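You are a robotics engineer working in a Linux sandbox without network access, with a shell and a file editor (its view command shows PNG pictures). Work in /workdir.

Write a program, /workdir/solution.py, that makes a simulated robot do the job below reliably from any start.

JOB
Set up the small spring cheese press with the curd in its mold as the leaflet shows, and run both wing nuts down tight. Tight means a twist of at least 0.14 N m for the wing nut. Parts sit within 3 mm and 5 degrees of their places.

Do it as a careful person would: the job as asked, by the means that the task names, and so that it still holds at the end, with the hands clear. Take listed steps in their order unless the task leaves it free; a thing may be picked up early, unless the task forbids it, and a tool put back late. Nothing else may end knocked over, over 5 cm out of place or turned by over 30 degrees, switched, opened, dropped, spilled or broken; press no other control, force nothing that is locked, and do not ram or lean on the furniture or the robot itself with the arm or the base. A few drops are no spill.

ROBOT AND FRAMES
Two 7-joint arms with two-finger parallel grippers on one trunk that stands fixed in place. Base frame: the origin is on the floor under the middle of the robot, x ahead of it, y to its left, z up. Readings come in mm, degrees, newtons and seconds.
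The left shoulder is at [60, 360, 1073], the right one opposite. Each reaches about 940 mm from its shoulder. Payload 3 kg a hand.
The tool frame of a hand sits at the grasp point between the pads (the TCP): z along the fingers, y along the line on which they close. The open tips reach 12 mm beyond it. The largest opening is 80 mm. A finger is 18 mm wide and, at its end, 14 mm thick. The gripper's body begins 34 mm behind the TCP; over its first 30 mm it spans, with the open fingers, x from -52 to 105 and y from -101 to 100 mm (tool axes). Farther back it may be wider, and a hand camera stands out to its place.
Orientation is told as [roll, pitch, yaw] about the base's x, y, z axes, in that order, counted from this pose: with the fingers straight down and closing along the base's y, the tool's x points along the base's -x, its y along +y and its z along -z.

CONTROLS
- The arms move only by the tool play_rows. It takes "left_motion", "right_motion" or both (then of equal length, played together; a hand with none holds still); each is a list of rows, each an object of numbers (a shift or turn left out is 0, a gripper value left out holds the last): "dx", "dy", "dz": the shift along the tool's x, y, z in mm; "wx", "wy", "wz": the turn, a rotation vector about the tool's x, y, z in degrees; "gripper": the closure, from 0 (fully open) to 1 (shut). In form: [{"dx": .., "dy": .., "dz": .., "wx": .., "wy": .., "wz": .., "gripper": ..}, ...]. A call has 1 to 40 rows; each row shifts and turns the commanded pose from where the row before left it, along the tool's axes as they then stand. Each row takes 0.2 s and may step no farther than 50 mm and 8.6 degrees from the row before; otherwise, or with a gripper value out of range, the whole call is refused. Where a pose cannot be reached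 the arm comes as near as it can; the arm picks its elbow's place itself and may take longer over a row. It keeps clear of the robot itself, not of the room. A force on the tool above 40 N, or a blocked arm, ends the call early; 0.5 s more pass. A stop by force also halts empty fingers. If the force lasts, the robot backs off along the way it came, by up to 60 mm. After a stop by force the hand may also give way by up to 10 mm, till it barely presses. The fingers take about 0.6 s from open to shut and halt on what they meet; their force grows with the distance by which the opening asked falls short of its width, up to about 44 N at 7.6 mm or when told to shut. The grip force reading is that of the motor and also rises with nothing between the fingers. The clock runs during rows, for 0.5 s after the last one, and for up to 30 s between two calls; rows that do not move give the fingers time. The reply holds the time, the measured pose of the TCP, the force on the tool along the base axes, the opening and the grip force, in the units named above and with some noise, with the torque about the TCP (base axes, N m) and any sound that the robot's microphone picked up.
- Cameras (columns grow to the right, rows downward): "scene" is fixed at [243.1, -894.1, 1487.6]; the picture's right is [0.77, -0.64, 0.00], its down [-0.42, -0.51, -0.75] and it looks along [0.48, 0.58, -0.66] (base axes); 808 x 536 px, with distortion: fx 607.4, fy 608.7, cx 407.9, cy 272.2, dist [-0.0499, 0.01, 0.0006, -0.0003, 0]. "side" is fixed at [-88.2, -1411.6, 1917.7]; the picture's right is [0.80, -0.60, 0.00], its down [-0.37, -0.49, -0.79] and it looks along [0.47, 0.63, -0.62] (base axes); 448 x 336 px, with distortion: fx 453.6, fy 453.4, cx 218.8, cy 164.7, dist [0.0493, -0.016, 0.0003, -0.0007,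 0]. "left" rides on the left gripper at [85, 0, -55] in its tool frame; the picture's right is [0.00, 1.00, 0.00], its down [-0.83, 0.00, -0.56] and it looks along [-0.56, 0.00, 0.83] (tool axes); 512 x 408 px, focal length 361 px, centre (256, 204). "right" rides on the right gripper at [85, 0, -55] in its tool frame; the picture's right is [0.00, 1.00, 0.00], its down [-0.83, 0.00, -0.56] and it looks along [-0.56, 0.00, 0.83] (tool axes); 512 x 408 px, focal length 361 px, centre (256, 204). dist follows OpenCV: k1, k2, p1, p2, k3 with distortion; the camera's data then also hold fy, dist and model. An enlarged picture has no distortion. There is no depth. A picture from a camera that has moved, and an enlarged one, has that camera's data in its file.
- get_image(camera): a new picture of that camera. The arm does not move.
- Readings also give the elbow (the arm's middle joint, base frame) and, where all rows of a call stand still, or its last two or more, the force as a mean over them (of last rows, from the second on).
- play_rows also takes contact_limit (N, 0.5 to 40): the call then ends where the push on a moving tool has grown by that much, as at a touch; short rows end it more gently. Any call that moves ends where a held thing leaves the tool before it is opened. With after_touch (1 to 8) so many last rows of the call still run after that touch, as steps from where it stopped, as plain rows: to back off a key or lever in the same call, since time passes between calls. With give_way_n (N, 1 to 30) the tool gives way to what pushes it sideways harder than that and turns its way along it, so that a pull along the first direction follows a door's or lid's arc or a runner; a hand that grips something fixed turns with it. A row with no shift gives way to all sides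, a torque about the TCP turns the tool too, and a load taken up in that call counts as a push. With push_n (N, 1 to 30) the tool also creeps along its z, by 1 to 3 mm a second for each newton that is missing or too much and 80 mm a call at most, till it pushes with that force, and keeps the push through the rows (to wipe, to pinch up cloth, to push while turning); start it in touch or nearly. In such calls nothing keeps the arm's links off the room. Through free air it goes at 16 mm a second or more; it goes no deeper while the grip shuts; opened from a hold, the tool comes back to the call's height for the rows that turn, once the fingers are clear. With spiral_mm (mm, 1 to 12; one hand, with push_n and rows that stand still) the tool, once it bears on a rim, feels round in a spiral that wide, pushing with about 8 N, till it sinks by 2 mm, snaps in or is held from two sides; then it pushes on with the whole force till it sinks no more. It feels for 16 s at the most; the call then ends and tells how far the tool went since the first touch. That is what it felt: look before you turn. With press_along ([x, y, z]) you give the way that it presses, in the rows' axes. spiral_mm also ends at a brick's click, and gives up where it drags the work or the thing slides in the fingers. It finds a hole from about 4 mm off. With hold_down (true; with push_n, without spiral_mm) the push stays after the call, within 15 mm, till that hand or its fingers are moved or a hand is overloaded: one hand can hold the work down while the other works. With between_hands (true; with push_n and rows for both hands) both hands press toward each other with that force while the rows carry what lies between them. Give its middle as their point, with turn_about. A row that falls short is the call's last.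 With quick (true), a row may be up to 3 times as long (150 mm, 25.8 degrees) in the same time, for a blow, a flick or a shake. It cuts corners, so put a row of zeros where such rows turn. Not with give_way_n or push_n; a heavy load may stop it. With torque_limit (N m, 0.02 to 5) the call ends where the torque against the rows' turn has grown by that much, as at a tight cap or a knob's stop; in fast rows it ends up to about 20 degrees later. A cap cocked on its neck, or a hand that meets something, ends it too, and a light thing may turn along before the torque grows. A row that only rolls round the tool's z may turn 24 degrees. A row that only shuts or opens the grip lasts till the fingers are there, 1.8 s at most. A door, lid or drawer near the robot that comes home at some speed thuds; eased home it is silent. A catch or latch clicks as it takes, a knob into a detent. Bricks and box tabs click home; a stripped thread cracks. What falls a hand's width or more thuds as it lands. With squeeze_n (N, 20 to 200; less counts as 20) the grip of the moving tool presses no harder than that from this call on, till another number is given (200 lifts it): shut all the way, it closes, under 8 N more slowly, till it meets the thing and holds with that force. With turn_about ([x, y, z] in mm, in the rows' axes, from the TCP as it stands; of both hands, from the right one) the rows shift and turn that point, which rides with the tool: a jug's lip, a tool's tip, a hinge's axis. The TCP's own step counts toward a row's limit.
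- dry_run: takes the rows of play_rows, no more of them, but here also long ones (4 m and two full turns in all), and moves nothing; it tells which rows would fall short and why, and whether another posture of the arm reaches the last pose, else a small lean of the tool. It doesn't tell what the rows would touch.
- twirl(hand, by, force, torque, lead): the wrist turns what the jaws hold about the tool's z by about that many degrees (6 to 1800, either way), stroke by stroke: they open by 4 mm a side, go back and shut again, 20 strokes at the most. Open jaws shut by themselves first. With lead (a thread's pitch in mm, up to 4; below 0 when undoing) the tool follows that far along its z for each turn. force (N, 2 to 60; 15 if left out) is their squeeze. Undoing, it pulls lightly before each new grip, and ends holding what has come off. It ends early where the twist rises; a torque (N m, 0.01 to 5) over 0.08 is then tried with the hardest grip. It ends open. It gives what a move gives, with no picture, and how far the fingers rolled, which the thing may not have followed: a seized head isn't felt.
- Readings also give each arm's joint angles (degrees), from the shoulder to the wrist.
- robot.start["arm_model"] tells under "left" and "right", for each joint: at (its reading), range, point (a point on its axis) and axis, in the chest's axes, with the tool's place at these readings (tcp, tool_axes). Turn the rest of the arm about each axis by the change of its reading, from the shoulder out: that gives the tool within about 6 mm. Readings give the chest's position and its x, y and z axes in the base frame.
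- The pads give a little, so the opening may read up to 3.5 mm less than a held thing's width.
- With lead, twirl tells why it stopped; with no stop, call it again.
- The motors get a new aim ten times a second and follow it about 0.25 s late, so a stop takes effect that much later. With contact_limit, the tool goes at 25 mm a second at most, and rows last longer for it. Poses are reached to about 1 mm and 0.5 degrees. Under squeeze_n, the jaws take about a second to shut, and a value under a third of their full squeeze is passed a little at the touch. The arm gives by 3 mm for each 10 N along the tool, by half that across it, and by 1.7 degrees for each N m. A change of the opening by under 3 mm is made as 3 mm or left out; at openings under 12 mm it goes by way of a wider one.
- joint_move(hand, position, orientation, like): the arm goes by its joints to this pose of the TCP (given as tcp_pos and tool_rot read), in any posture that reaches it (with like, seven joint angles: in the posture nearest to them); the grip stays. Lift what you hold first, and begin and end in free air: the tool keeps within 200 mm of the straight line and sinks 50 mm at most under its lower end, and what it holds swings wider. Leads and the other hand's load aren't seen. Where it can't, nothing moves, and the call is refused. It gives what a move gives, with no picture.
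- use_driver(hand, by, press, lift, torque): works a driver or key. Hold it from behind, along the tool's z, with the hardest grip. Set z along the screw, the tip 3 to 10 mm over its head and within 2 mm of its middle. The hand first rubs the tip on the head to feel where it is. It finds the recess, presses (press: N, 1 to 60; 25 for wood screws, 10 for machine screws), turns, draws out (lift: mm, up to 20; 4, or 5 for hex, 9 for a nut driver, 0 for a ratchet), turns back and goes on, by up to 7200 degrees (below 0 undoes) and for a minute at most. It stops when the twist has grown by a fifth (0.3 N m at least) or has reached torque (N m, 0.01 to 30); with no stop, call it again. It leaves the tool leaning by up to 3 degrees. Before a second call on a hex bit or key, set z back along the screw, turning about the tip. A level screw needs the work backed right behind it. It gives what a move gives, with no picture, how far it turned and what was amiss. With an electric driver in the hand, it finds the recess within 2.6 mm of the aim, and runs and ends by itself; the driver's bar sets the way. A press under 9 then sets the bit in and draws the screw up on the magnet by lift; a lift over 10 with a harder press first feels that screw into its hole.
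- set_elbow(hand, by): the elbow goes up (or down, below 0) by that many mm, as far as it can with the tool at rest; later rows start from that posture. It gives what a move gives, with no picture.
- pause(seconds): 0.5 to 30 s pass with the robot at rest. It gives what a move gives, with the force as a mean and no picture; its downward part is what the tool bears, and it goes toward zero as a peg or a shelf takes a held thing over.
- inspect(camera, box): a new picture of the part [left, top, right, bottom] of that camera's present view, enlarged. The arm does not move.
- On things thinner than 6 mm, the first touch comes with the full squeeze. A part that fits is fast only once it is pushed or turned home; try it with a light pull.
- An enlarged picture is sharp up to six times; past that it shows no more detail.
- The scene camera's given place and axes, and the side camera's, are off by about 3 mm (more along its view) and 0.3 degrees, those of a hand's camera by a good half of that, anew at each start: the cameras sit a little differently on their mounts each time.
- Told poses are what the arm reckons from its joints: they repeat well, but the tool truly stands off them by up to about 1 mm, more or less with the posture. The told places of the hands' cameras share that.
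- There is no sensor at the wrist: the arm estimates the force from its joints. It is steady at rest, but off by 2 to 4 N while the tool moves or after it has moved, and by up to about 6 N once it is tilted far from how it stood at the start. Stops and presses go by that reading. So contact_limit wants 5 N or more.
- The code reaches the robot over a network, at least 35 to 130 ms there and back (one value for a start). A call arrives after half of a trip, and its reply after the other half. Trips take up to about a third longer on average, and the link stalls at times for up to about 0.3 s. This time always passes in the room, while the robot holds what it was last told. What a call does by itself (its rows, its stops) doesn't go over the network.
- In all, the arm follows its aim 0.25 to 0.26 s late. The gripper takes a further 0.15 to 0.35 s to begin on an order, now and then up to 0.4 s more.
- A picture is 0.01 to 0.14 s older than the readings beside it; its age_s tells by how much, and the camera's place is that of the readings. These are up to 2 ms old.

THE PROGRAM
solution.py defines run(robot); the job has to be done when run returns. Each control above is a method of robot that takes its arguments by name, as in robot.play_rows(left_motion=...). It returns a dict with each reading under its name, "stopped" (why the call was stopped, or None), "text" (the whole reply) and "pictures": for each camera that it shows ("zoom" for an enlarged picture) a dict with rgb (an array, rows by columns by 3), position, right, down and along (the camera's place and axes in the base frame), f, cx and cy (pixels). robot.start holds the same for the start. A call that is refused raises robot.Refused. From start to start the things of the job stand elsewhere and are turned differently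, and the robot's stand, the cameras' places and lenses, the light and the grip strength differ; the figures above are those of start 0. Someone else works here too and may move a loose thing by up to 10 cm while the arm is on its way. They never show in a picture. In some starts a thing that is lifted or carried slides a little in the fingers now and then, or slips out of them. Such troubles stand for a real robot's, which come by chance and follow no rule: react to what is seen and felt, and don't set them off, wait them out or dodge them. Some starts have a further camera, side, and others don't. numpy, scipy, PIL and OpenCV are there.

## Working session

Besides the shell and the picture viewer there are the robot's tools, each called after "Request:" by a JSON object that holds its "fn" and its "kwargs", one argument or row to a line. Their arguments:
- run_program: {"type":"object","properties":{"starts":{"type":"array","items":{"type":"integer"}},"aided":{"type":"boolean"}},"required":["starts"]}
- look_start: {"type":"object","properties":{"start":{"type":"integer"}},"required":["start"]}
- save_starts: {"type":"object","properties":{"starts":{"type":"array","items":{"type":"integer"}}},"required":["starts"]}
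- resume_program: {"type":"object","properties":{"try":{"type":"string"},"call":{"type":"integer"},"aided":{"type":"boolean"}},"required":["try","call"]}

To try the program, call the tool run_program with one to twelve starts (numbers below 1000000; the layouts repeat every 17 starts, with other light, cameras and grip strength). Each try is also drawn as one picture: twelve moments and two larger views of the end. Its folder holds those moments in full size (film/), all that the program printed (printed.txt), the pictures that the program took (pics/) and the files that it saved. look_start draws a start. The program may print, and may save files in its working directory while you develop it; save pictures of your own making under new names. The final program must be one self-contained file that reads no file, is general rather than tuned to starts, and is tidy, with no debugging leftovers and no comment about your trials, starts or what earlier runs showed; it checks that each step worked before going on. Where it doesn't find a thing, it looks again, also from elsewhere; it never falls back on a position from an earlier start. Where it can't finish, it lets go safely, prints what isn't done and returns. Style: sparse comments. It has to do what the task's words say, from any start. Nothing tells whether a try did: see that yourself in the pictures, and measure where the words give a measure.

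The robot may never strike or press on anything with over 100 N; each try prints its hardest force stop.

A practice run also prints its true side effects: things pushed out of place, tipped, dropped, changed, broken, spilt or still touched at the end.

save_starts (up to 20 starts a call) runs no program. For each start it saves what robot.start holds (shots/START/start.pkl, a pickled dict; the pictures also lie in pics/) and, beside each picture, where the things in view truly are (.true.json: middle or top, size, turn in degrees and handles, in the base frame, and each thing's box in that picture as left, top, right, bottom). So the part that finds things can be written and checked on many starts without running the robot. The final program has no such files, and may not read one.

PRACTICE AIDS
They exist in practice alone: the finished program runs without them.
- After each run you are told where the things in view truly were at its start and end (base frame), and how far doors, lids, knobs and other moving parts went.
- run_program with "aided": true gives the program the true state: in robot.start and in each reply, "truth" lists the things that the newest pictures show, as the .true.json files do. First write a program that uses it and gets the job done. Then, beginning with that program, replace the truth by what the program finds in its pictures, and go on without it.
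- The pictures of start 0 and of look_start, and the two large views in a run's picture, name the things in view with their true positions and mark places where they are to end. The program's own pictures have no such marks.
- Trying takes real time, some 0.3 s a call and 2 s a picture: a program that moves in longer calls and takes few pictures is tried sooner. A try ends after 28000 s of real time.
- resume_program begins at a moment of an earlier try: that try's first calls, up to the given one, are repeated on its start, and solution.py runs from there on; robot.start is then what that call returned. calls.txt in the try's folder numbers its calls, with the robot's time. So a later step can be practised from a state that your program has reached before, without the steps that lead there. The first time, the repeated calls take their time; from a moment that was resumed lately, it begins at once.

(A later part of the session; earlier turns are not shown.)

```bash
cd /workdir; cat src/g_look.py src/i_job.py
```

```text
# ---------------------------------------------------------------- moving and looking

PARKING = {'left': (450, 450, 1080), 'right': (450, -450, 1080)}
SURVEY = {'left': (-30, 110, 250), 'right': (-170, -320, -470, -620)}
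SURVEY_ROWS, SURVEY_HEIGHT = (670, 850), 1100
SURE, SEEN, FAINT = 0.33, 0.25, 0.19
CARRYING_HEIGHT = 16


class Lost(Trouble):
    """A thing is not where it was."""

    def __init__(self, thing):
        super().__init__(f'the {thing.kind} is not where it was')
        self.thing = thing


class Looker:
    """Moves the two hands over the table, one at a time, and keeps track of the things on it."""

    def __init__(self, robot):
        self.scene = None
        self.arms = [Arm(robot, side) for side in ('left', 'right')]

    def park(self, arm):
        if length(arm.aim[:3, 3] - PARKING[arm.side]) > 10:
            self.go(arm, pose(PARKING[arm.side], tool_axes(0)))

    def travel(self, arm, goal):
        for other in self.arms:
            if other is not arm:
                self.park(other)
        self.go(arm, goal)

    def headroom(self, arm, tools, margin):
        terrain = self.scene.terrain(without=[arm.held])
        room = terrain.headroom(arm, tools, [arm.width], margin)
        if arm.held:
            room = np.minimum(room, terrain.gap(apply_all(tools @ arm.load, arm.held.shape.skin(8)), margin + 2))
        return room

    def over(self, arm, goals):
        """A way through the goals that rises over whatever stands between them; a load is kept low all the way."""
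        if not self.scene:
            return goals
        line = np.array(arm.track(goals, 12, 5))
        heights, room = line[:, 2, 3], self.headroom(arm, line, 10)
        if arm.held and len(line) > 12 and not self.scene.missing():
            steps = np.arange(len(line))
            needed = np.r_[heights[0], (heights - room + CARRYING_HEIGHT)[1:-1], heights[-1]]
            profile = (needed - 14 * np.maximum(np.abs(steps[:, None] - steps) - 2, 0)).max(1)
            return list(raised(line, profile - heights)[np.r_[steps[:-1:4], -1]]) + goals[-1:]
        if room.min() > 12:
            return goals
        level = (heights - room).max() + 18
        return [raised(T, max(level - T[2, 3], 0)) for T in [arm.aim] + goals] + goals[-1:]

    def exposure(self, arm, goals):
        """Grows with the length of a way, the height of the load on it and its nearness to the table's edge."""
        tools = np.array(arm.track(self.over(arm, goals), 25))
        loads = (tools @ arm.load)[:, :3, 3]
        return (loads[:, 2] - self.scene.table + 30 + 6 * np.maximum(50 - self.scene.inland(loads), 0) + 30 * arm.strain(tools)).sum()

    def go(self, arm, goal):
        easy = pose(np.r_[arm.shoulder[:2] + 620 * unit((goal[:3, 3] - arm.shoulder)[:2]), goal[2, 3] + 60], tool_axes(twist(goal)))
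        routes = [[goal], [easy, goal], [pose(PARKING[arm.side], tool_axes(0)), goal]]
        if arm.held and length((goal - arm.aim)[:2, 3]) > 130:
            detours = [[shifted(goal, 130 * heading(side)), goal] for side in range(0, 360, 30)]
            routes = sorted([[goal]] + detours, key=lambda goals: self.exposure(arm, goals))[:2] + routes
        for goals in routes:
            way = self.over(arm, goals)
            if np.isfinite(arm.strain(np.array(arm.track(way, 40, 15)[3:-1] or way))).all() and arm.reaches(way):
                break
        else:
            way = self.over(arm, [goal])
            if not arm.reaches(way):
                arm.raise_elbow()
                raise Trouble('the arm finds no way there')
        arm.move(*way)
        arm.raise_elbow()

    def survey(self, near=None, shift=(0, 0)):
        """Plumb views of the whole table, or of the part near a point."""
        views = []
        for arm in self.arms:
            ys, (front, back) = SURVEY[arm.side], SURVEY_ROWS
            eyes = np.array([(front, y, SURVEY_HEIGHT) for y in ys] + [(back, y, SURVEY_HEIGHT) for y in ys[::-1]]) + np.r_[shift, 0]
            marks = []
            for eye in (e for e in eyes if near is None or length((e - near)[:2]) < 230):
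                tools = np.array([pose(eye - R @ CAMERA[:3, 3], R) for R in (tool_axes(yaw, PLUMB_TILT) for yaw in ALL_ROUND)])
                self.travel(arm, tools[(3 * arm.strain(tools) + np.abs(arm.posture(tools)[2] - arm.posture(arm.tool)[2]) / 180).argmin()])
                if not self.scene and len(marks) < 6:
                    marks += [arm.view(apply(arm.tool, [9, side * 48, 2]), 20) for side in (-1, 1)]
                views.append((arm, arm.view(), arm.mount))
            if marks:
                arm.calibrate(marks)
        for arm, view, mount in views:
            view.shift(view.camera[:3, :3] @ CAMERA[:3, :3].T @ (arm.mount - mount))
        return Mosaic([view for _, view, _ in views])

    def vantages(self, arm, thing, turns, covers):
        """The cost and the two tool poses, alike in their turn, that show a thing best from either side."""
        spots = np.array([(u * d, v * d, d) for d in np.add((100, 135, 185, 255), 1.2 * thing.shape.radius)
                          for u in (-0.36, -0.2, 0, 0.2, 0.36) for v in (-0.3, -0.1, 0.1)])
        tools = np.array([shifted(pose(thing.middle, R), -apply(CAMERA, spots) @ R.T) for R in turns])
        costs = arm.strain(tools) + spots[:, 2] / 130 + np.abs(spots[:, 1] / spots[:, 2] + 0.1)
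        ok = np.isfinite(costs)
        costs[ok] += np.where(self.headroom(arm, tools[ok], 8) < 10, np.inf, 0)
        rays = spots[:, :2] / spots[:, 2:]
        parallax = np.linalg.norm(rays[:, None] - rays, axis=-1)
        pairing = 18 * np.maximum(0.3 - parallax, 0) - 3 * parallax
        turning = apart(tools[:, 0], arm.tool) / 150
        best = np.inf, []
        for i in np.argsort((costs[:, None] + costs[..., None] + pairing).min((1, 2)) + turning)[:3]:
            for j in np.flatnonzero(np.isfinite(costs[i])):
                sight = arm.sight(tools[i, j], covers)
                whole = thing.shape.edges(apply(inverse(thing.pose), sight.eye))[0]
                costs[i, j] += 5 * (1 - len(sight.outline(thing.shape, thing.pose)[0]) / len(whole)) ** 1.5
            totals = costs[i, :, None] + costs[i] + pairing + turning[i]
            if totals.min() < best[0]:
                pair = tools[i, list(np.unravel_index(totals.argmin(), totals.shape))]
                best = totals.min(), sorted(pair, key=lambda T: length((T - arm.tool)[:3, 3]))
        return best

    def picture(self, arm, thing):
        return arm.view(thing.middle, 1.15 * thing.shape.radius + 12, self.scene.covers(thing.middle, [thing, arm.held]))

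    def examine(self, thing, arm=None, axes=None):
        """Two close pictures of a thing, by the given arm and with its tool's axes as given if that can be."""
        covers = self.scene.covers(thing.middle, [thing] + [a.held for a in self.arms])
        cost, tools = (np.inf, []) if axes is None else self.vantages(arm, thing, [axes], covers)
        if cost > 8:
            turns = [tool_axes(yaw, tilt) for yaw in ALL_ROUND[::2] for tilt in (15, PLUMB_TILT)]
            for other in [arm] if arm else self.arms:
                found = self.vantages(other, thing, turns, covers)
                extra = 2 + length((thing.middle - other.tool[:3, 3])[:2]) / 300
                if found[0] + extra < cost:
                    cost, tools, arm = found[0] + extra, found[1], other
        if not tools:
            raise Trouble(f'no hand can look at the {thing.kind}')
        views = []
        for tool in tools:
            self.travel(arm, tool)
            views.append(self.picture(arm, thing))
        return views

    def recognise(self, thing, views):
        """Finds in close pictures how a loose thing rests."""
        kind, middle = thing.kind, thing.middle
        guesses = [thing.pose]
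        if kind == 'base':
            rod = apply(thing.pose, [*RODS[0], 0])
            guesses = [rotated(self.scene.on_table(thing.pose), turn(UP, yaw), rod) for yaw in (0, -6, 6, -12, 12)]
        starts = [shifted(T, (x, y, 0)) for T in guesses for x, y in itertools.product((0, -7, 7), repeat=2)]
        floors = [-np.inf]
        if kind in LEANS:
            point = colour_middle(kind, middle, views) if kind in COLOURS else middle
            floors = np.unique(self.scene.floors(point, 0.6 * thing.shape.radius))
            starts += resting_poses(kind, point, floors)
        T, score = identify(kind, starts, views, floor=floors[0])
        if score < (FAINT if kind == 'spring' else SEEN):
            raise Lost(thing)
        if kind == 'base':
            self.scene.move_press(T @ inverse(thing.pose))
        thing.pose = T

    def take_stock(self, mosaic, kind):
        """Adds the things of a kind that show in a survey, and tells whether all are known now."""
        missing = STOCK[kind] - len(self.scene.all(kind))
        for T, score in self.scene.candidates(kind, mosaic, missing + 3):
            thing = Thing(kind, T)
            if missing and not any(t.claims(kind, thing.middle) for t in self.scene.things):
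                self.scene.things.append(thing)
                try:
                    if score < SURE or kind in HARD_TO_SEE:
                        self.recognise(thing, self.examine(thing))
                    missing -= 1
                except Trouble:
                    self.scene.things.remove(thing)
        return not missing

    def search(self, kind, near=None):
        for where in ([{'near': near}] if near is not None else []) + [{}, {'shift': (-60, 70)}, {'shift': (25, -70)}]:
            if self.take_stock(self.survey(**where), kind):
                return
        raise Stuck(f'no {kind} is to be found')

    def look_round(self):
        self.scene = None
        mosaic = self.survey()
        self.scene = Scene(mosaic)
        for kind in STOCK:
            self.take_stock(mosaic, kind)
            if kind == 'mold board' and self.scene.things:
                self.scene.table = float(np.mean([t.pose[2, 3] for t in self.scene.things]))
        if self.scene.missing():
            mosaic = self.survey(shift=(-60, 70))
            for kind in self.scene.missing():
                self.take_stock(mosaic, kind)
        if not self.scene.all('base'):
            self.search('base')
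        self.scene.level()
        return True


# ---------------------------------------------------------------- the job

# The thread, how far a nut runs down it, the twists (N m) for running down and for the last nip, and the jaws' gap as a spanner.
PITCH, NUT_TRAVEL, SNUG, TIGHT, SPANNER = 1.25, 7.0, 0.2, 0.25, 23.0


class Assembler(Handler):
    def choose(self, kind, rod):
        """The part for a seat: one that is caught over it, else the one on that side of the table."""
        if not self.scene.loose(kind):
            self.search(kind)
        seat = self.seat(kind, rod)
        side = 0 if rod is None else np.sign(seat[1, 3] - self.seat(kind, 1 - rod)[1, 3])
        return max(self.scene.loose(kind), key=lambda t: (length((t.pose - seat)[:2, 3]) < 10, side * t.pose[1, 3]))

    def install(self, kind, rod=None):
        goal = functools.partial(self.seat_goal, kind, rod)

        def step(doubt):
            if self.scene.placed(kind, rod):
                return True
            if not self.carrier():
                self.forget_seat()
                thing = self.choose(kind, rod)
                planner = Planner(self.scene, self.arms, thing, goal(), doubt)
                grasp, release = planner.plan()
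                obstacle = doubt > 0.5 and not grasp and planner.obstacle()
                if obstacle:
                    self.scene.reserved = [obstacle[1], self.scene.base]
                    self.pick_up(obstacle[0], lambda: None, doubt)
                else:
                    self.find_seat(grasp and grasp.arm, kind, rod, release)
                    self.pick_up(thing, goal, doubt)
            arm = self.carrier()
            if arm.held.kind != kind or arm.misses > 1:
                return self.set_down(arm, self.line_up(arm, None, doubt))
            self.find_seat(arm, kind, rod, Planner(self.scene, self.arms, arm.held, goal(), doubt).let_go(arm))
            release = self.line_up(arm, goal(), doubt)
            if not release.final:
                return self.set_down(arm, release)
            self.forget_seat()
            (self.start_nut if kind == 'nut' else self.insert)(arm, release, rod)
            return True
        self.scene.reserved = [self.scene.base]
        self.persist(step)

    def start_nut(self, arm, release, rod):
        arm.lower(release.tool[2, 3], 8, 5)
        axis = (arm.aim @ arm.load)[:3, 3]
        poses = [rotated(arm.aim, turn(UP, -angle), axis) for angle in range(0, 201, 8)]
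        arm.follow(poses, push_n=5, press_along=[float(v) for v in -arm.aim[2, :3]])
        self.check_seat(self.let_go(arm), rod, arm)

    def check_seat(self, thing, rod, arm=None):
        """A nut may stand at any turn and depth on its rod, and it shows where the rod is."""
        if thing.kind != 'nut':
            return super().check_seat(thing, rod, arm)
        if not arm:
            self.follow_press()
            thing.pose = self.seat('nut', rod)
        views, tip = self.examine(thing, arm, arm and arm.aim[:3, :3]), self.scene.rod(rod).pose[:3, 3]
        starts = [pose(tip + (x, y, z), turn(UP, yaw)) for x, y in ((0, 0), (4, 0), (-4, 0), (0, 4), (0, -4))
                  for z in (-1.5, -6) for yaw in range(0, 180, 15)]
        T, score = identify('nut', starts, views, 2.0)
        off = T[:3, 3] - tip
        thing.placed = False
        if score < SEEN or length(off[:2]) > 9 or not -11 < off[2] < 4 or lean(T) > 15:
            raise Lost(thing)
        self.scene.move_press(pose(off * (1 - UP)))
        thing.pose, thing.placed = T, True

    def straddle(self, arm, nut, across, opening):
        """Lowers the open jaws plumb round a nut, turned by so much from the line of its wings."""
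        tools = np.array([pose(np.r_[nut.middle[:2], nut.pose[2, 3] + 17], tool_axes(bearing(nut.pose[:3, 0]) + across + flip))
                          for flip in (0, 180)])
        tool = tools[np.abs(arm.posture(tools)[2] - 40).argmin()]
        self.travel(arm, raised(tool, 35))
        arm.grip(opening)
        arm.settle(raised(tool, 22))
        if not arm.lower(tool[2, 3]) and arm.tool[2, 3] > tool[2, 3] + 3:
            raise Trouble('the fingers met the wings of the nut')

    def run_down(self, arm, nut, gap):
        """Spins a nut down by the tips of its wings, and tells whether it came to a stop."""
        self.straddle(arm, nut, 90, 56)
        by = np.clip(180 * round(2 * gap / PITCH + 3), 360, 1800)
        arm.call('twirl', hand=arm.side, by=float(by), force=15, torque=SNUG, lead=PITCH)
        arm.aim, stopped = arm.tool, bool(arm.stopped)
        arm.grip(FULLY_OPEN)
        arm.move(raised(arm.aim, 30))
        return stopped

    def nip(self, arm, nut):
        """Bears on the wings with the edges of the pads till the twist is reached or the whole press turns with the nut."""
        self.straddle(arm, nut, -20, SPANNER)
        start = arm.tool

        def twist_on(degrees, step, **options):
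            ran = arm.play([{'wz': step}] * round(degrees / step), **options)
            arm.aim = arm.tool
            return ran
        reached = not twist_on(36, 2, torque_limit=TIGHT) and 'torque' in arm.stopped and apart(start, arm.tool) > 15
        if reached:
            twist_on(4, 2)
        twist_on(-20, -10)
        arm.grip(SPANNER + 12)
        arm.move(raised(arm.aim, 30))
        return abs(self.follow_press()) > 1.5 or reached

    def follow_press(self):
        """Tells by how much the press has turned about one of its rods."""
        bar = self.scene.all('bar')[0]
        starts = [rotated(bar.pose, turn(UP, angle), self.scene.rod(rod).pose[:3, 3]) for rod in (0, 1) for angle in range(4, -32, -2)]
        T, score = identify('bar', starts, self.examine(bar), 2.0)
        if score < SEEN:
            raise Lost(self.scene.base)
        move = T @ inverse(bar.pose)
        turned = bearing(move[:3, 0])
        self.scene.move_press(shifted(rotated(pose(), turn(UP, turned), bar.middle), (apply(move, bar.middle) - bar.middle) * (1 - UP)))
        return turned

    def tighten(self, rod):
        nips_left = 0

        def step(doubt):
            nonlocal nips_left
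            nut, tip = self.scene.placed('nut', rod), self.scene.rod(rod).pose[:3, 3]
            if not nut:
                return self.install('nut', rod)
            arm = min(self.arms, key=lambda a: plumb_strain(a, tip) + length(a.tool[:3, 3] - tip) / 1000)
            self.check_seat(nut, rod, arm)
            gap = nut.pose[2, 3] - tip[2] + NUT_TRAVEL
            if nips_left and gap < 3:
                nips_left -= 1
                return self.nip(arm, nut)
            if self.run_down(arm, nut, gap):
                nips_left = 6
                self.follow_press()
        self.persist(step)

    def haul(self, path, doubt):
        base = self.scene.base
        base.pose = path[0]
        arm = self.take(base, lambda: Goal(path[-1:], np.zeros(1), 1.0, 0), doubt)
        try:
            tools = list(path @ inverse(path[0]) @ arm.aim)
            if length((base.pose - path[0])[:3, 3]) > 10 or not arm.reaches(tools):
                raise Trouble('the base cannot be drawn that way')
            arm.move(*[raised(T, 2.5) for T in tools], tools[-1])
        finally:
            self.let_go(arm)
        self.recognise(base, self.examine(base))

    def bring_base(self):
        """Draws the base to where the arms reach all of it, clearing the way first."""
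        scene = self.scene

        def step(doubt):
            if not self.carrier():
                path = best_haul(scene, self.arms, doubt) if doubt < 3.5 else None
                scene.reserved = [] if path is None else [Thing('base', T) for T in path]
                if path is None:
                    return True
                thing = next(in_the_way(scene, self.arms, scene.reserved), None)
                if not thing:
                    return self.haul(path, doubt)
                self.pick_up(thing, lambda: None, doubt)
            self.set_down(self.carrier(), self.line_up(self.carrier(), None, doubt))
        self.persist(step)
        scene.base.placed = True

    def withdraw(self):
        """Puts down whatever is still held and takes both hands away."""
        def put_down(doubt):
            if self.carrier():
                self.set_down(self.carrier(), self.line_up(self.carrier(), None, doubt))
            return True

        def leave(doubt):
            for arm in self.arms:
                if arm.held:
                    arm.lower(self.scene.table + TIP)
                    self.let_go(arm)
                self.park(arm)
            return True
        for step in (put_down, leave):
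            self.deadline = max(arm.time for arm in self.arms) + 200
            try:
                self.persist(step, search=False)
            except Stuck as trouble:
                print(f'could not clear the hands: {trouble}')


def run(robot):
    worker = Assembler(robot)
    steps = [('find the parts', lambda: worker.persist(lambda doubt: worker.look_round())),
             ('draw the base within reach', worker.bring_base)]
    for kind in SEATS:
        rods = (0, 1) if STOCK[kind] == 2 else (None,)
        steps += [(f'put on a {kind}', functools.partial(worker.install, kind, rod)) for rod in rods]
    steps += [(f'tighten wing nut {rod + 1}', functools.partial(worker.tighten, rod)) for rod in (0, 1)]
    try:
        while steps:
            steps[0][1]()
            steps.pop(0)
    except Stuck as trouble:
        print(f'stopped, because {trouble}; not done: ' + ', '.join(name for name, _ in steps))
    else:
        print('the press is set up and both wing nuts are tight')
    worker.withdraw()
```

```bash
cd /workdir; cat src/d_arm.py src/b_parts.py
```

```text
# ---------------------------------------------------------------- the arms

PLUMB_TILT = 34.2
CAMERA = pose([85, 0, -55], turn([0, 1, 0], -PLUMB_TILT) @ turn(UP, 90))
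TIP, FULLY_OPEN = 12.0, 80.0
UPPER_ARM, FOREARM, FOREARM_BEND, WRIST_BACK, WRIST_SIDE = 326.6, 392.8, 12.1, 207.0, 88.0

PALM = Shape([Block([(-21, -34), (21, -34), (31, -60), (31, -106), (-31, -106), (-31, -60)], -101, 101, axis=1),
              Block.box((-53, -20), (-30, 30), (-80, -44.5)),
              Block([(20, -52), (94.5, -48.5), (106, -65), (106, -100), (20, -100)], -15, 15, axis=1),
              Block.box((-46, 46), (-92, 92), (-148, -106)),
              Tube(0, 52, -200, -106)])


class Trouble(Exception):
    """A step did not work out."""


class Stuck(Exception):
    """There is no point in trying any more."""


@functools.lru_cache(None)
def fingers(width):
    solids = []
    for side in (-1, 1):
        def y(out):
            return side * (width / 2 + out)
        solids.append(Block([(y(0), -6.5), (y(0), TIP), (y(14.5), TIP), (y(14.5), -6.5)], -9, 9, axis=0))
        solids.append(Block([(y(8), -6.5), (y(15.5), -6.5), (y(23), -34), (y(8), -34)], -10.5, 10.5, axis=0))
    return Shape(solids)


def finger_marks(width):
    """The edges of the pads that the hand's own camera sees."""
    seam, back, front, rear = 9.5, 14.2, 9.0, -6.3
    lines = [((seam, rear + 1), (seam, front - 1.5)), ((back, rear + 1), (back, front - 1.5)),
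             ((2, front), (back - 1, front)), ((1, rear), (seam, rear)), ((back, rear), (back + 1.6, rear))]
    return Shape([Block.box((-9, 9), (-1, 1), (-1, 1))], step=0.7,
                 lines=[[(9, side * (width / 2 + y), z) for y, z in line] for side in (-1, 1) for line in lines])


def twist(T):
    return bearing(align(T[:3, 2], -UP) @ T[:3, 1]) - 90


def slant(T):
    return 180 - lean(T)


def row(A, B):
    step = inverse(A) @ B
    return dict(zip(('dx', 'dy', 'dz', 'wx', 'wy', 'wz'), map(float, np.r_[step[:3, 3], rotvec(step[:3, :3])])))


class Arm:
    """tool is where the hand is and aim where it was sent; a held thing has the pose load in the tool's frame.

    source is the tool pose in which it was taken, sighted the one for which its seat has been measured,
    and misses tells how often it has failed to go in with this grip.
    """

    def __init__(self, robot, side):
        self.robot, self.side = robot, side
        model = robot.start['arm_model'][side]
        self.shoulder = np.array(robot.start['chest position']) + model['point'][0]
        self.mid_roll = np.mean(model['range'][6]) * (1 if side == 'left' else -1)
        self.lens = robot.get_image(camera=side)['pictures'][side]
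        self.mount, self.offset = np.zeros(3), np.zeros(3)
        self.held = self.load = self.held_width = self.squash = self.source = self.sighted = self.misses = None
        self.read(robot.start)
        self.aim = self.tool

    def read(self, reply):
        def value(name):
            return np.array(reply[f'{self.side}_{name}'], float)
        turned = Rotation.from_euler('xyz', value('tool_rot'), degrees=True).as_matrix()
        self.tool = pose(value('tcp_pos') + self.offset, turned @ tool_axes(0))
        self.elbow, self.width, self.squeeze = value('elbow'), float(value('grip_width')), float(value('gripper_force'))
        self.stopped, self.time = reply['stopped'], reply['time']

    def call(self, control, **arguments):
        try:
            self.read(getattr(self.robot, control)(**arguments))
        except self.robot.Refused as refusal:
            self.aim = self.tool
            raise Trouble(str(refusal))

    def posture(self, tools):
        """Wrist point, forearm direction and roll of the last joint, with the elbow up."""
        x, y, z, tcp = np.moveaxis(tools[..., :3, :], -1, 0)
        forearm = unit(tcp - self.shoulder) - 0.6 * UP
        for _ in range(5):
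            out = unit(forearm - dot(forearm, z)[..., None] * z)
            wrist = tcp - WRIST_BACK * z - WRIST_SIDE * out
            line = wrist - self.shoulder
            span = np.linalg.norm(line, axis=-1, keepdims=True)
            cosine = (span ** 2 + FOREARM ** 2 - UPPER_ARM ** 2) / (2 * span * FOREARM)
            rise = np.arcsin(line[..., 2:] / span) - np.arccos(np.minimum(cosine, 1)) - np.radians(FOREARM_BEND)
            forearm = unit(line * (1 - UP)) * np.cos(rise) + UP * np.sin(rise)
        return wrist, forearm, wrap(np.degrees(np.arctan2(-dot(out, y), -dot(out, x))) - self.mid_roll)

    def strain(self, tools):
        """0 for an easy pose, more near the limits of the arm, infinite beyond them."""
        wrist, forearm, roll = self.posture(tools)
        z = tools[..., :3, 2]
        outward = unit((wrist - self.shoulder) * (1 - UP))
        facing = dot(unit(tools[..., :3, 3] - WRIST_BACK * z - wrist), unit(outward - dot(outward, z)[..., None] * z))
        room = np.array([(UPPER_ARM + FOREARM - 5 - np.linalg.norm(wrist - self.shoulder, axis=-1)) / 35,
                         (150 - np.abs(roll)) / 30, (between(forearm, z) - 10) / 12, (facing - 0.3) / 0.3])
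        return np.where(room.min(0) < 0, np.inf, 2 * (np.maximum(1 - room, 0) ** 2).sum(0))

    def links(self, tools):
        """The middles of balls that cover the wrist and the forearm."""
        wrist, forearm, _ = self.posture(tools)
        across = unit(np.cross(forearm, tools[..., :3, 2]))
        return np.stack([wrist - back * forearm + side * across for back in (0, 70, 140) for side in (-65, 0, 65)], -2)

    def glide(self, A, B, stride, swing=7.5):
        """Poses along a straight line, turning the way round that the wrist allows."""
        spin = wrap(twist(B) - twist(A))
        bearings = [bearing(T[:3, 3] - self.shoulder) for T in (A, B)]
        allowed = self.posture(B)[2] - self.posture(A)[2] + wrap(bearings[1] - bearings[0])
        if abs(spin) > 20:
            spin += 360 * round((allowed - spin) / 360)
        leans = [rotvec(align(-UP, T[:3, 2])) for T in (A, B)]
        turned = np.hypot(spin, length(leans[1] - leans[0])) * 1.08
        count = int(max(length(B[:3, 3] - A[:3, 3]) / stride, turned / swing)) + 1
        return [pose(A[:3, 3] + t * (B[:3, 3] - A[:3, 3]),
                     Rotation.from_rotvec(leans[0] + t * (leans[1] - leans[0]), degrees=True).as_matrix()
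                     @ tool_axes(twist(A) + t * spin)) for t in np.r_[(np.arange(count) + 0.5) / count, 1]]

    def track(self, goals, stride, swing=7.5):
        poses = [self.aim]
        for goal in goals:
            poses += self.glide(poses[-1], goal, stride, swing)
        return poses

    def reaches(self, goals):
        poses = self.track(goals, 250, 45)
        poses = [poses[i] for i in np.unique(np.linspace(0, len(poses) - 1, 41).round().astype(int))]
        rows = [row(A, B) for A, B in zip(poses, poses[1:])]
        try:
            return 'every row is in reach' in self.robot.dry_run(**{f'{self.side}_motion': rows})['text']
        except self.robot.Refused:
            return False

    def play(self, rows, **options):
        """Plays rows and tells whether all of them ran."""
        for first in range(0, len(rows), 40):
            self.call('play_rows', **{f'{self.side}_motion': rows[first:first + 40]}, **options)
            if self.stopped:
                break
        if self.stopped or 'push_n' in options:
            self.aim = self.tool
        return not self.stopped

    def follow(self, poses, **options):
        self.aim = poses[-1]
        return self.play([row(A, B) for A, B in zip(poses, poses[1:])], **options)

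    def move(self, *goals):
        """Goes through free air."""
        stride = 25 if self.held else 45
        for way in (goals, goals[-1:]):
            poses = self.track(way, stride)
            if not self.follow(poses + poses[-1:]):
                raise Trouble(self.stopped)
            miss = max(length(self.tool[:3, 3] - self.aim[:3, 3]) / 4, apart(self.tool, self.aim) / 3)
            if miss < 1:
                return
            self.aim = self.tool
            if miss > 4:
                break
        raise Trouble('the hand fell short of its aim')

    def settle(self, goal):
        """Goes to a pose and trims away what the hand stands off it."""
        self.move(goal)
        for _ in range(2):
            if length((goal - self.tool)[:2, 3]) > 0.4 or apart(goal, self.tool) > 0.45:
                aim = goal @ inverse(self.tool) @ self.aim
                self.follow([self.aim, raised(aim, 3), aim, aim])

    def lower(self, level, slow_over=4.0, limit=7):
        """Sinks to a height, slowly at the end, and tells whether nothing was in the way."""
        depth = self.tool[2, 3] - level
        slow = np.clip(depth, 0, slow_over)
        depths = np.r_[np.arange(0, depth - slow, 4), np.arange(depth - slow, depth, 1.5), depth, depth]
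        start, above = self.aim, self.aim[2, 3] - self.tool[2, 3]
        free = self.follow(list(raised(start, -depths)), contact_limit=limit)
        if not free:
            self.aim = raised(start, self.tool[2, 3] + above - start[2, 3])
        return free and self.tool[2, 3] < level + 2

    def touch_down(self, level):
        """Feels for a floor at about that height, and stays on it without pressing."""
        self.lower(level - 2)
        if not self.stopped:
            aim = raised(self.aim, self.tool[2, 3] - level + 2)
            self.follow([self.aim, raised(aim, 2), aim, aim])

    def rest(self, seconds):
        self.call('pause', seconds=seconds)
        if length((self.aim - self.tool)[:3, 3]) > 2.5 or apart(self.aim, self.tool) > 2:
            self.aim = self.tool

    def raise_elbow(self):
        plane = unit(np.cross(self.posture(self.tool)[0] - self.shoulder, UP))
        if abs((self.elbow - self.shoulder) @ plane) > 45:
            self.call('set_elbow', hand=self.side, by=250)
            self.aim = self.tool

    def grip(self, width, **options):
        return self.play([{'gripper': float(np.clip(1 - width / FULLY_OPEN, 0, 1))}], **options)

    def calibrate(self, views):
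        """Finds how the camera sits on its mount from where it sees the fingers."""
        views = [View(v.rgb, CAMERA, v.f, v.centre) for v in views]
        marks = finger_marks(self.width)
        starts = [pose(CAMERA[:3, :3] @ p) for p in itertools.product((-3, 0, 3), (-3, 0, 3), (-4, 0, 4))]
        found = best_fit([Fit(marks, T, views, (4, 4, 4, 0.01, 0.01, 0.01), 0.01) for T in starts], (1.0, 0.6, 0.4, 0.25, 0.2))
        self.mount = -found.pose[:3, 3]
        return found.score

    def sight(self, tool, covers=(), past_load=True):
        own = [(fingers(round(self.width)), tool, 0.9)]
        if self.held and past_load:
            own.append((self.held.shape, tool @ self.load, 1.5))
        return Sight(tool @ shifted(CAMERA, self.mount), self.lens['f'], (self.lens['cx'], self.lens['cy']),
                     self.lens['rgb'].shape[1::-1], own + list(covers))

    def view(self, point=None, radius=0.0, covers=(), past_load=True):
        """A picture of the hand camera, enlarged round a point if one is given."""
        if point is None:
            shot = self.robot.get_image(camera=self.side)['pictures'][self.side]
        else:
            sight = self.sight(self.tool)
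            half = sight.size / 2 * np.clip(radius * sight.f / max(sight.depth(point), 20) / (sight.size[1] / 2), 1 / 6, 1)
            middle = np.clip(sight.project(point), half, sight.size - half)
            box = [int(round(v)) for v in np.r_[middle - half, middle + half]]
            shot = self.robot.inspect(camera=self.side, box=box)['pictures']['zoom']
        axes = Rotation.from_matrix(np.c_[shot['right'], shot['down'], shot['along']]).as_matrix()
        told, self.tool = self.tool, pose(shot['position'], axes) @ inverse(CAMERA)
        # The readings stand a little off the camera's place; keep them in step with it.
        drift = 0.3 * np.clip((self.tool - told)[:3, 3], -1, 1)
        self.offset, self.aim = self.offset + drift, shifted(self.aim, drift)
        sight = self.sight(self.tool, covers, past_load)
        return View(shot['rgb'], sight.camera, shot['f'], (shot['cx'] - 0.5, shot['cy'] - 0.5), sight.covers)


# ---------------------------------------------------------------- the parts

def rectangle(x, y, z):
    return Block.box((-x, x), (-y, y), (z - 1, z)).lines()[4:]


def board(depth, rests):
    pegs = [Tube(0, radius, BOARD, top, (x, -75), False) for radius, top, x in ((4.5, 26, -30), (7, 20, 30), (3.6, 24, 30))]
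    return Shape([Block.box((-130, 130), (-depth, depth), (0, BOARD))] + pegs + rests,
                 lines=rectangle(129.5, depth - 0.5, BOARD) + rectangle(130, depth, 0.5), step=6)


ROD_TOP, SLAB, RECESS, BOARD = 159.5, 20.0, 16.0, 12.0
RODS = [(-75.0, 0.0), (75.0, 0.0)]
WING = [(8.2, 2), (12.9, 3.3), (19.25, 12), (18.3, 18.5), (16.8, 20.3), (14.5, 20.6), (12, 19.6), (7.1, 11)]
WINGS = [Block([(side * x, z) for x, z in WING], -2.1, 2.1, axis=1) for side in (-1, 1)]

SHAPES = {
    'mold board': board(110, []),
    'curd board': board(120, [Block.box((x - 4.5, x + 4.5), (-26, 16), (BOARD, 22)) for x in (-45, 45)]),
    'base': Shape([Block.box((-100, 100), (-62, 62), (0, RECESS)), Tube(48.8, 62, RECESS, SLAB - 1, outline=False)]
                  + [Block.box((50 * side, 100 * side), (-62, 62), (RECESS, SLAB - 1)) for side in (-1, 1)]
                  + [Tube(0, 4, SLAB + 6, ROD_TOP - 1, at) for at in RODS],
                  rings=[(49, SLAB - 1), (50, SLAB), (48.8, RECESS)] + [(3.1, ROD_TOP, at) for at in RODS],
                  lines=rectangle(100.5, 62.5, SLAB) + rectangle(100, 62, 0.5), step=4),
    'rod': Shape([Tube(0, 4, -29.5, -1)], rings=[(3.1, 0), (4, -1), (4, -29.5)], step=0.7),
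    'dish': Shape([Tube(46.3, 48.3, 0, 22), Tube(0, 47, 0, 4, outline=False), Tube(30.3, 34, 4, 9, outline=False)],
                  rings=[(48.4, 22), (46.4, 22), (48.3, 0), (34, 11), (32.4, 11), (30.3, 9)], step=4),
    'mold': Shape([Tube(25.9, 29.25, 0, 60)], rings=[(29.25, 60), (26.2, 60), (29.25, 0)], step=2.5),
    'curd': Shape([Tube(0, 24.75, 2, 40)], rings=[(23.5, 42), (24.3, 1)], step=2.5),
    'follower': Shape([Tube(0, 25.35, 1, 11), Tube(0, 8, 12, 30)],
                      rings=[(25.35, 10.8), (24.4, 12), (25.35, 1), (6, 32), (8, 12)], step=2),
    'pusher': Shape([Tube(8.85, 23.5, 0, 30)], rings=[(23.5, 30), (23.5, 0), (8.85, 28.5), (10.35, 30)], step=2),
    'bar': Shape([Block.box((-96, 96), (-16, 16), (0, 13))],
                 rings=[(r, z, at) for r, z in ((5, 13.2), (5.6, 14)) for at in RODS],
                 lines=rectangle(95, 15, 14) + rectangle(96, 16, 13) + rectangle(96, 16, 1), step=2.5),
    'cup': Shape([Tube(9.1, 12.5, 0, 10), Tube(10.15, 12.5, 10, 11, outline=False), Tube(4.7, 12, 0, 2, outline=False)],
                 rings=[(12.5, 11), (12.5, 0), (10.15, 11), (9.1, 10), (4.7, 2), (4.7, 0)], step=1.2),
    'spring': Shape([Tube(6.3, 8.3, 1, 27)], rings=[(8.3, 27), (6.3, 27), (8.3, 1), (6.3, 1)], step=1.2),
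    'washer': Shape([Tube(4.5, 12.5, 0, 2.5)], rings=[(12.5, 2.5), (12.5, 0), (4.95, 2.5)], step=1.2),
    'nut': Shape([Tube(4.2, 8.4, 0, 11)] + WINGS, rings=[(8.4, 0), (8.4, 11), (5, 11), (5, 0)],
                 lines=[line for w in WINGS for i, line in enumerate(w.lines()) if i % 8 < 7], step=1.2),
}

STOCK = {'curd board': 1, 'mold board': 1, 'base': 1, 'bar': 1, 'dish': 1, 'mold': 1, 'curd': 1, 'follower': 1, 'pusher': 1,
         'cup': 2, 'washer': 2, 'nut': 2, 'spring': 2}

# Lightness, redness and yellowness against the wood all round, with their spreads.
COLOURS = {'mold': ((0.55, -0.35, -0.36), (0.35, 0.12, 0.13)), 'curd': ((0.47, -0.27, -0.18), (0.25, 0.09, 0.1)),
           'follower': ((0.14, 0.1, 0.36), (0.3, 0.12, 0.15)), 'pusher': ((-0.8, 0.42, 0.45), (0.35, 0.2, 0.3)),
           'cup': ((-0.7, 1.45, 0.4), (0.7, 0.45, 0.4)), 'nut': ((-0.4, 0.2, 0.88), (0.65, 0.2, 0.24)),
           'spring': ((-1.4, -0.05, -0.12), (0.5, 0.35, 0.35))}

# For things found by their edges: the height of the rim, and the floors they may stand on above the table.
RIMS = {'mold board': (BOARD, [0]), 'curd board': (BOARD, [0]), 'base': (SLAB, [0]), 'bar': (14, [22, 6]),
        'dish': (22, [0, BOARD]), 'mold': (60, [0, BOARD]), 'pusher': (30, [0, BOARD]), 'washer': (2.5, [20, BOARD, 0])}
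PLATFORMS = ('mold board', 'curd board', 'base')

# The leans at which a thing may rest.
LEANS = {'cup': (0, 32, 90, 180), 'spring': (0, 90), 'nut': (0, 90, 124, 180), 'follower': (0, 20, 70, 135),
         'pusher': (0, 20, 90), 'mold': (0, 90), 'curd': (0, 90), 'dish': (0, 10), 'washer': (0, 25)}
REVERSIBLE, HARD_TO_SEE = ('spring', 'curd'), ('nut', 'spring')
# The leans from which a thing falls upright when it is let go.
STEADY = {'nut': 34, 'cup': 32, 'washer': 32, 'spring': 15, 'pusher': 27, 'follower': 27, 'mold': 21, 'curd': 21, 'dish': 21, 'bar': 10}


class Thing:
    def __init__(self, kind, T):
        self.kind, self.shape, self.pose = kind, SHAPES[kind], T
        self.placed, self.dents = False, []

    @property
    def middle(self):
        return apply(self.pose, self.shape.middle)

    def distance(self, points):
        return self.shape.distance(apply(inverse(self.pose), points))

    def claims(self, kind, point):
        """Whether a thing of that kind, seen at that point, could only be this one."""
        if self.kind in PLATFORMS[:2] and kind not in PLATFORMS:
            return False
        if self.placed and self.shape.radius > 45 > SHAPES[kind].radius:
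            return False
        outline = cv2.convexHull(np.float32(apply(self.pose, self.shape.corners)[:, :2]))
        return cv2.pointPolygonTest(outline, (float(point[0]), float(point[1])), True) > -2
```

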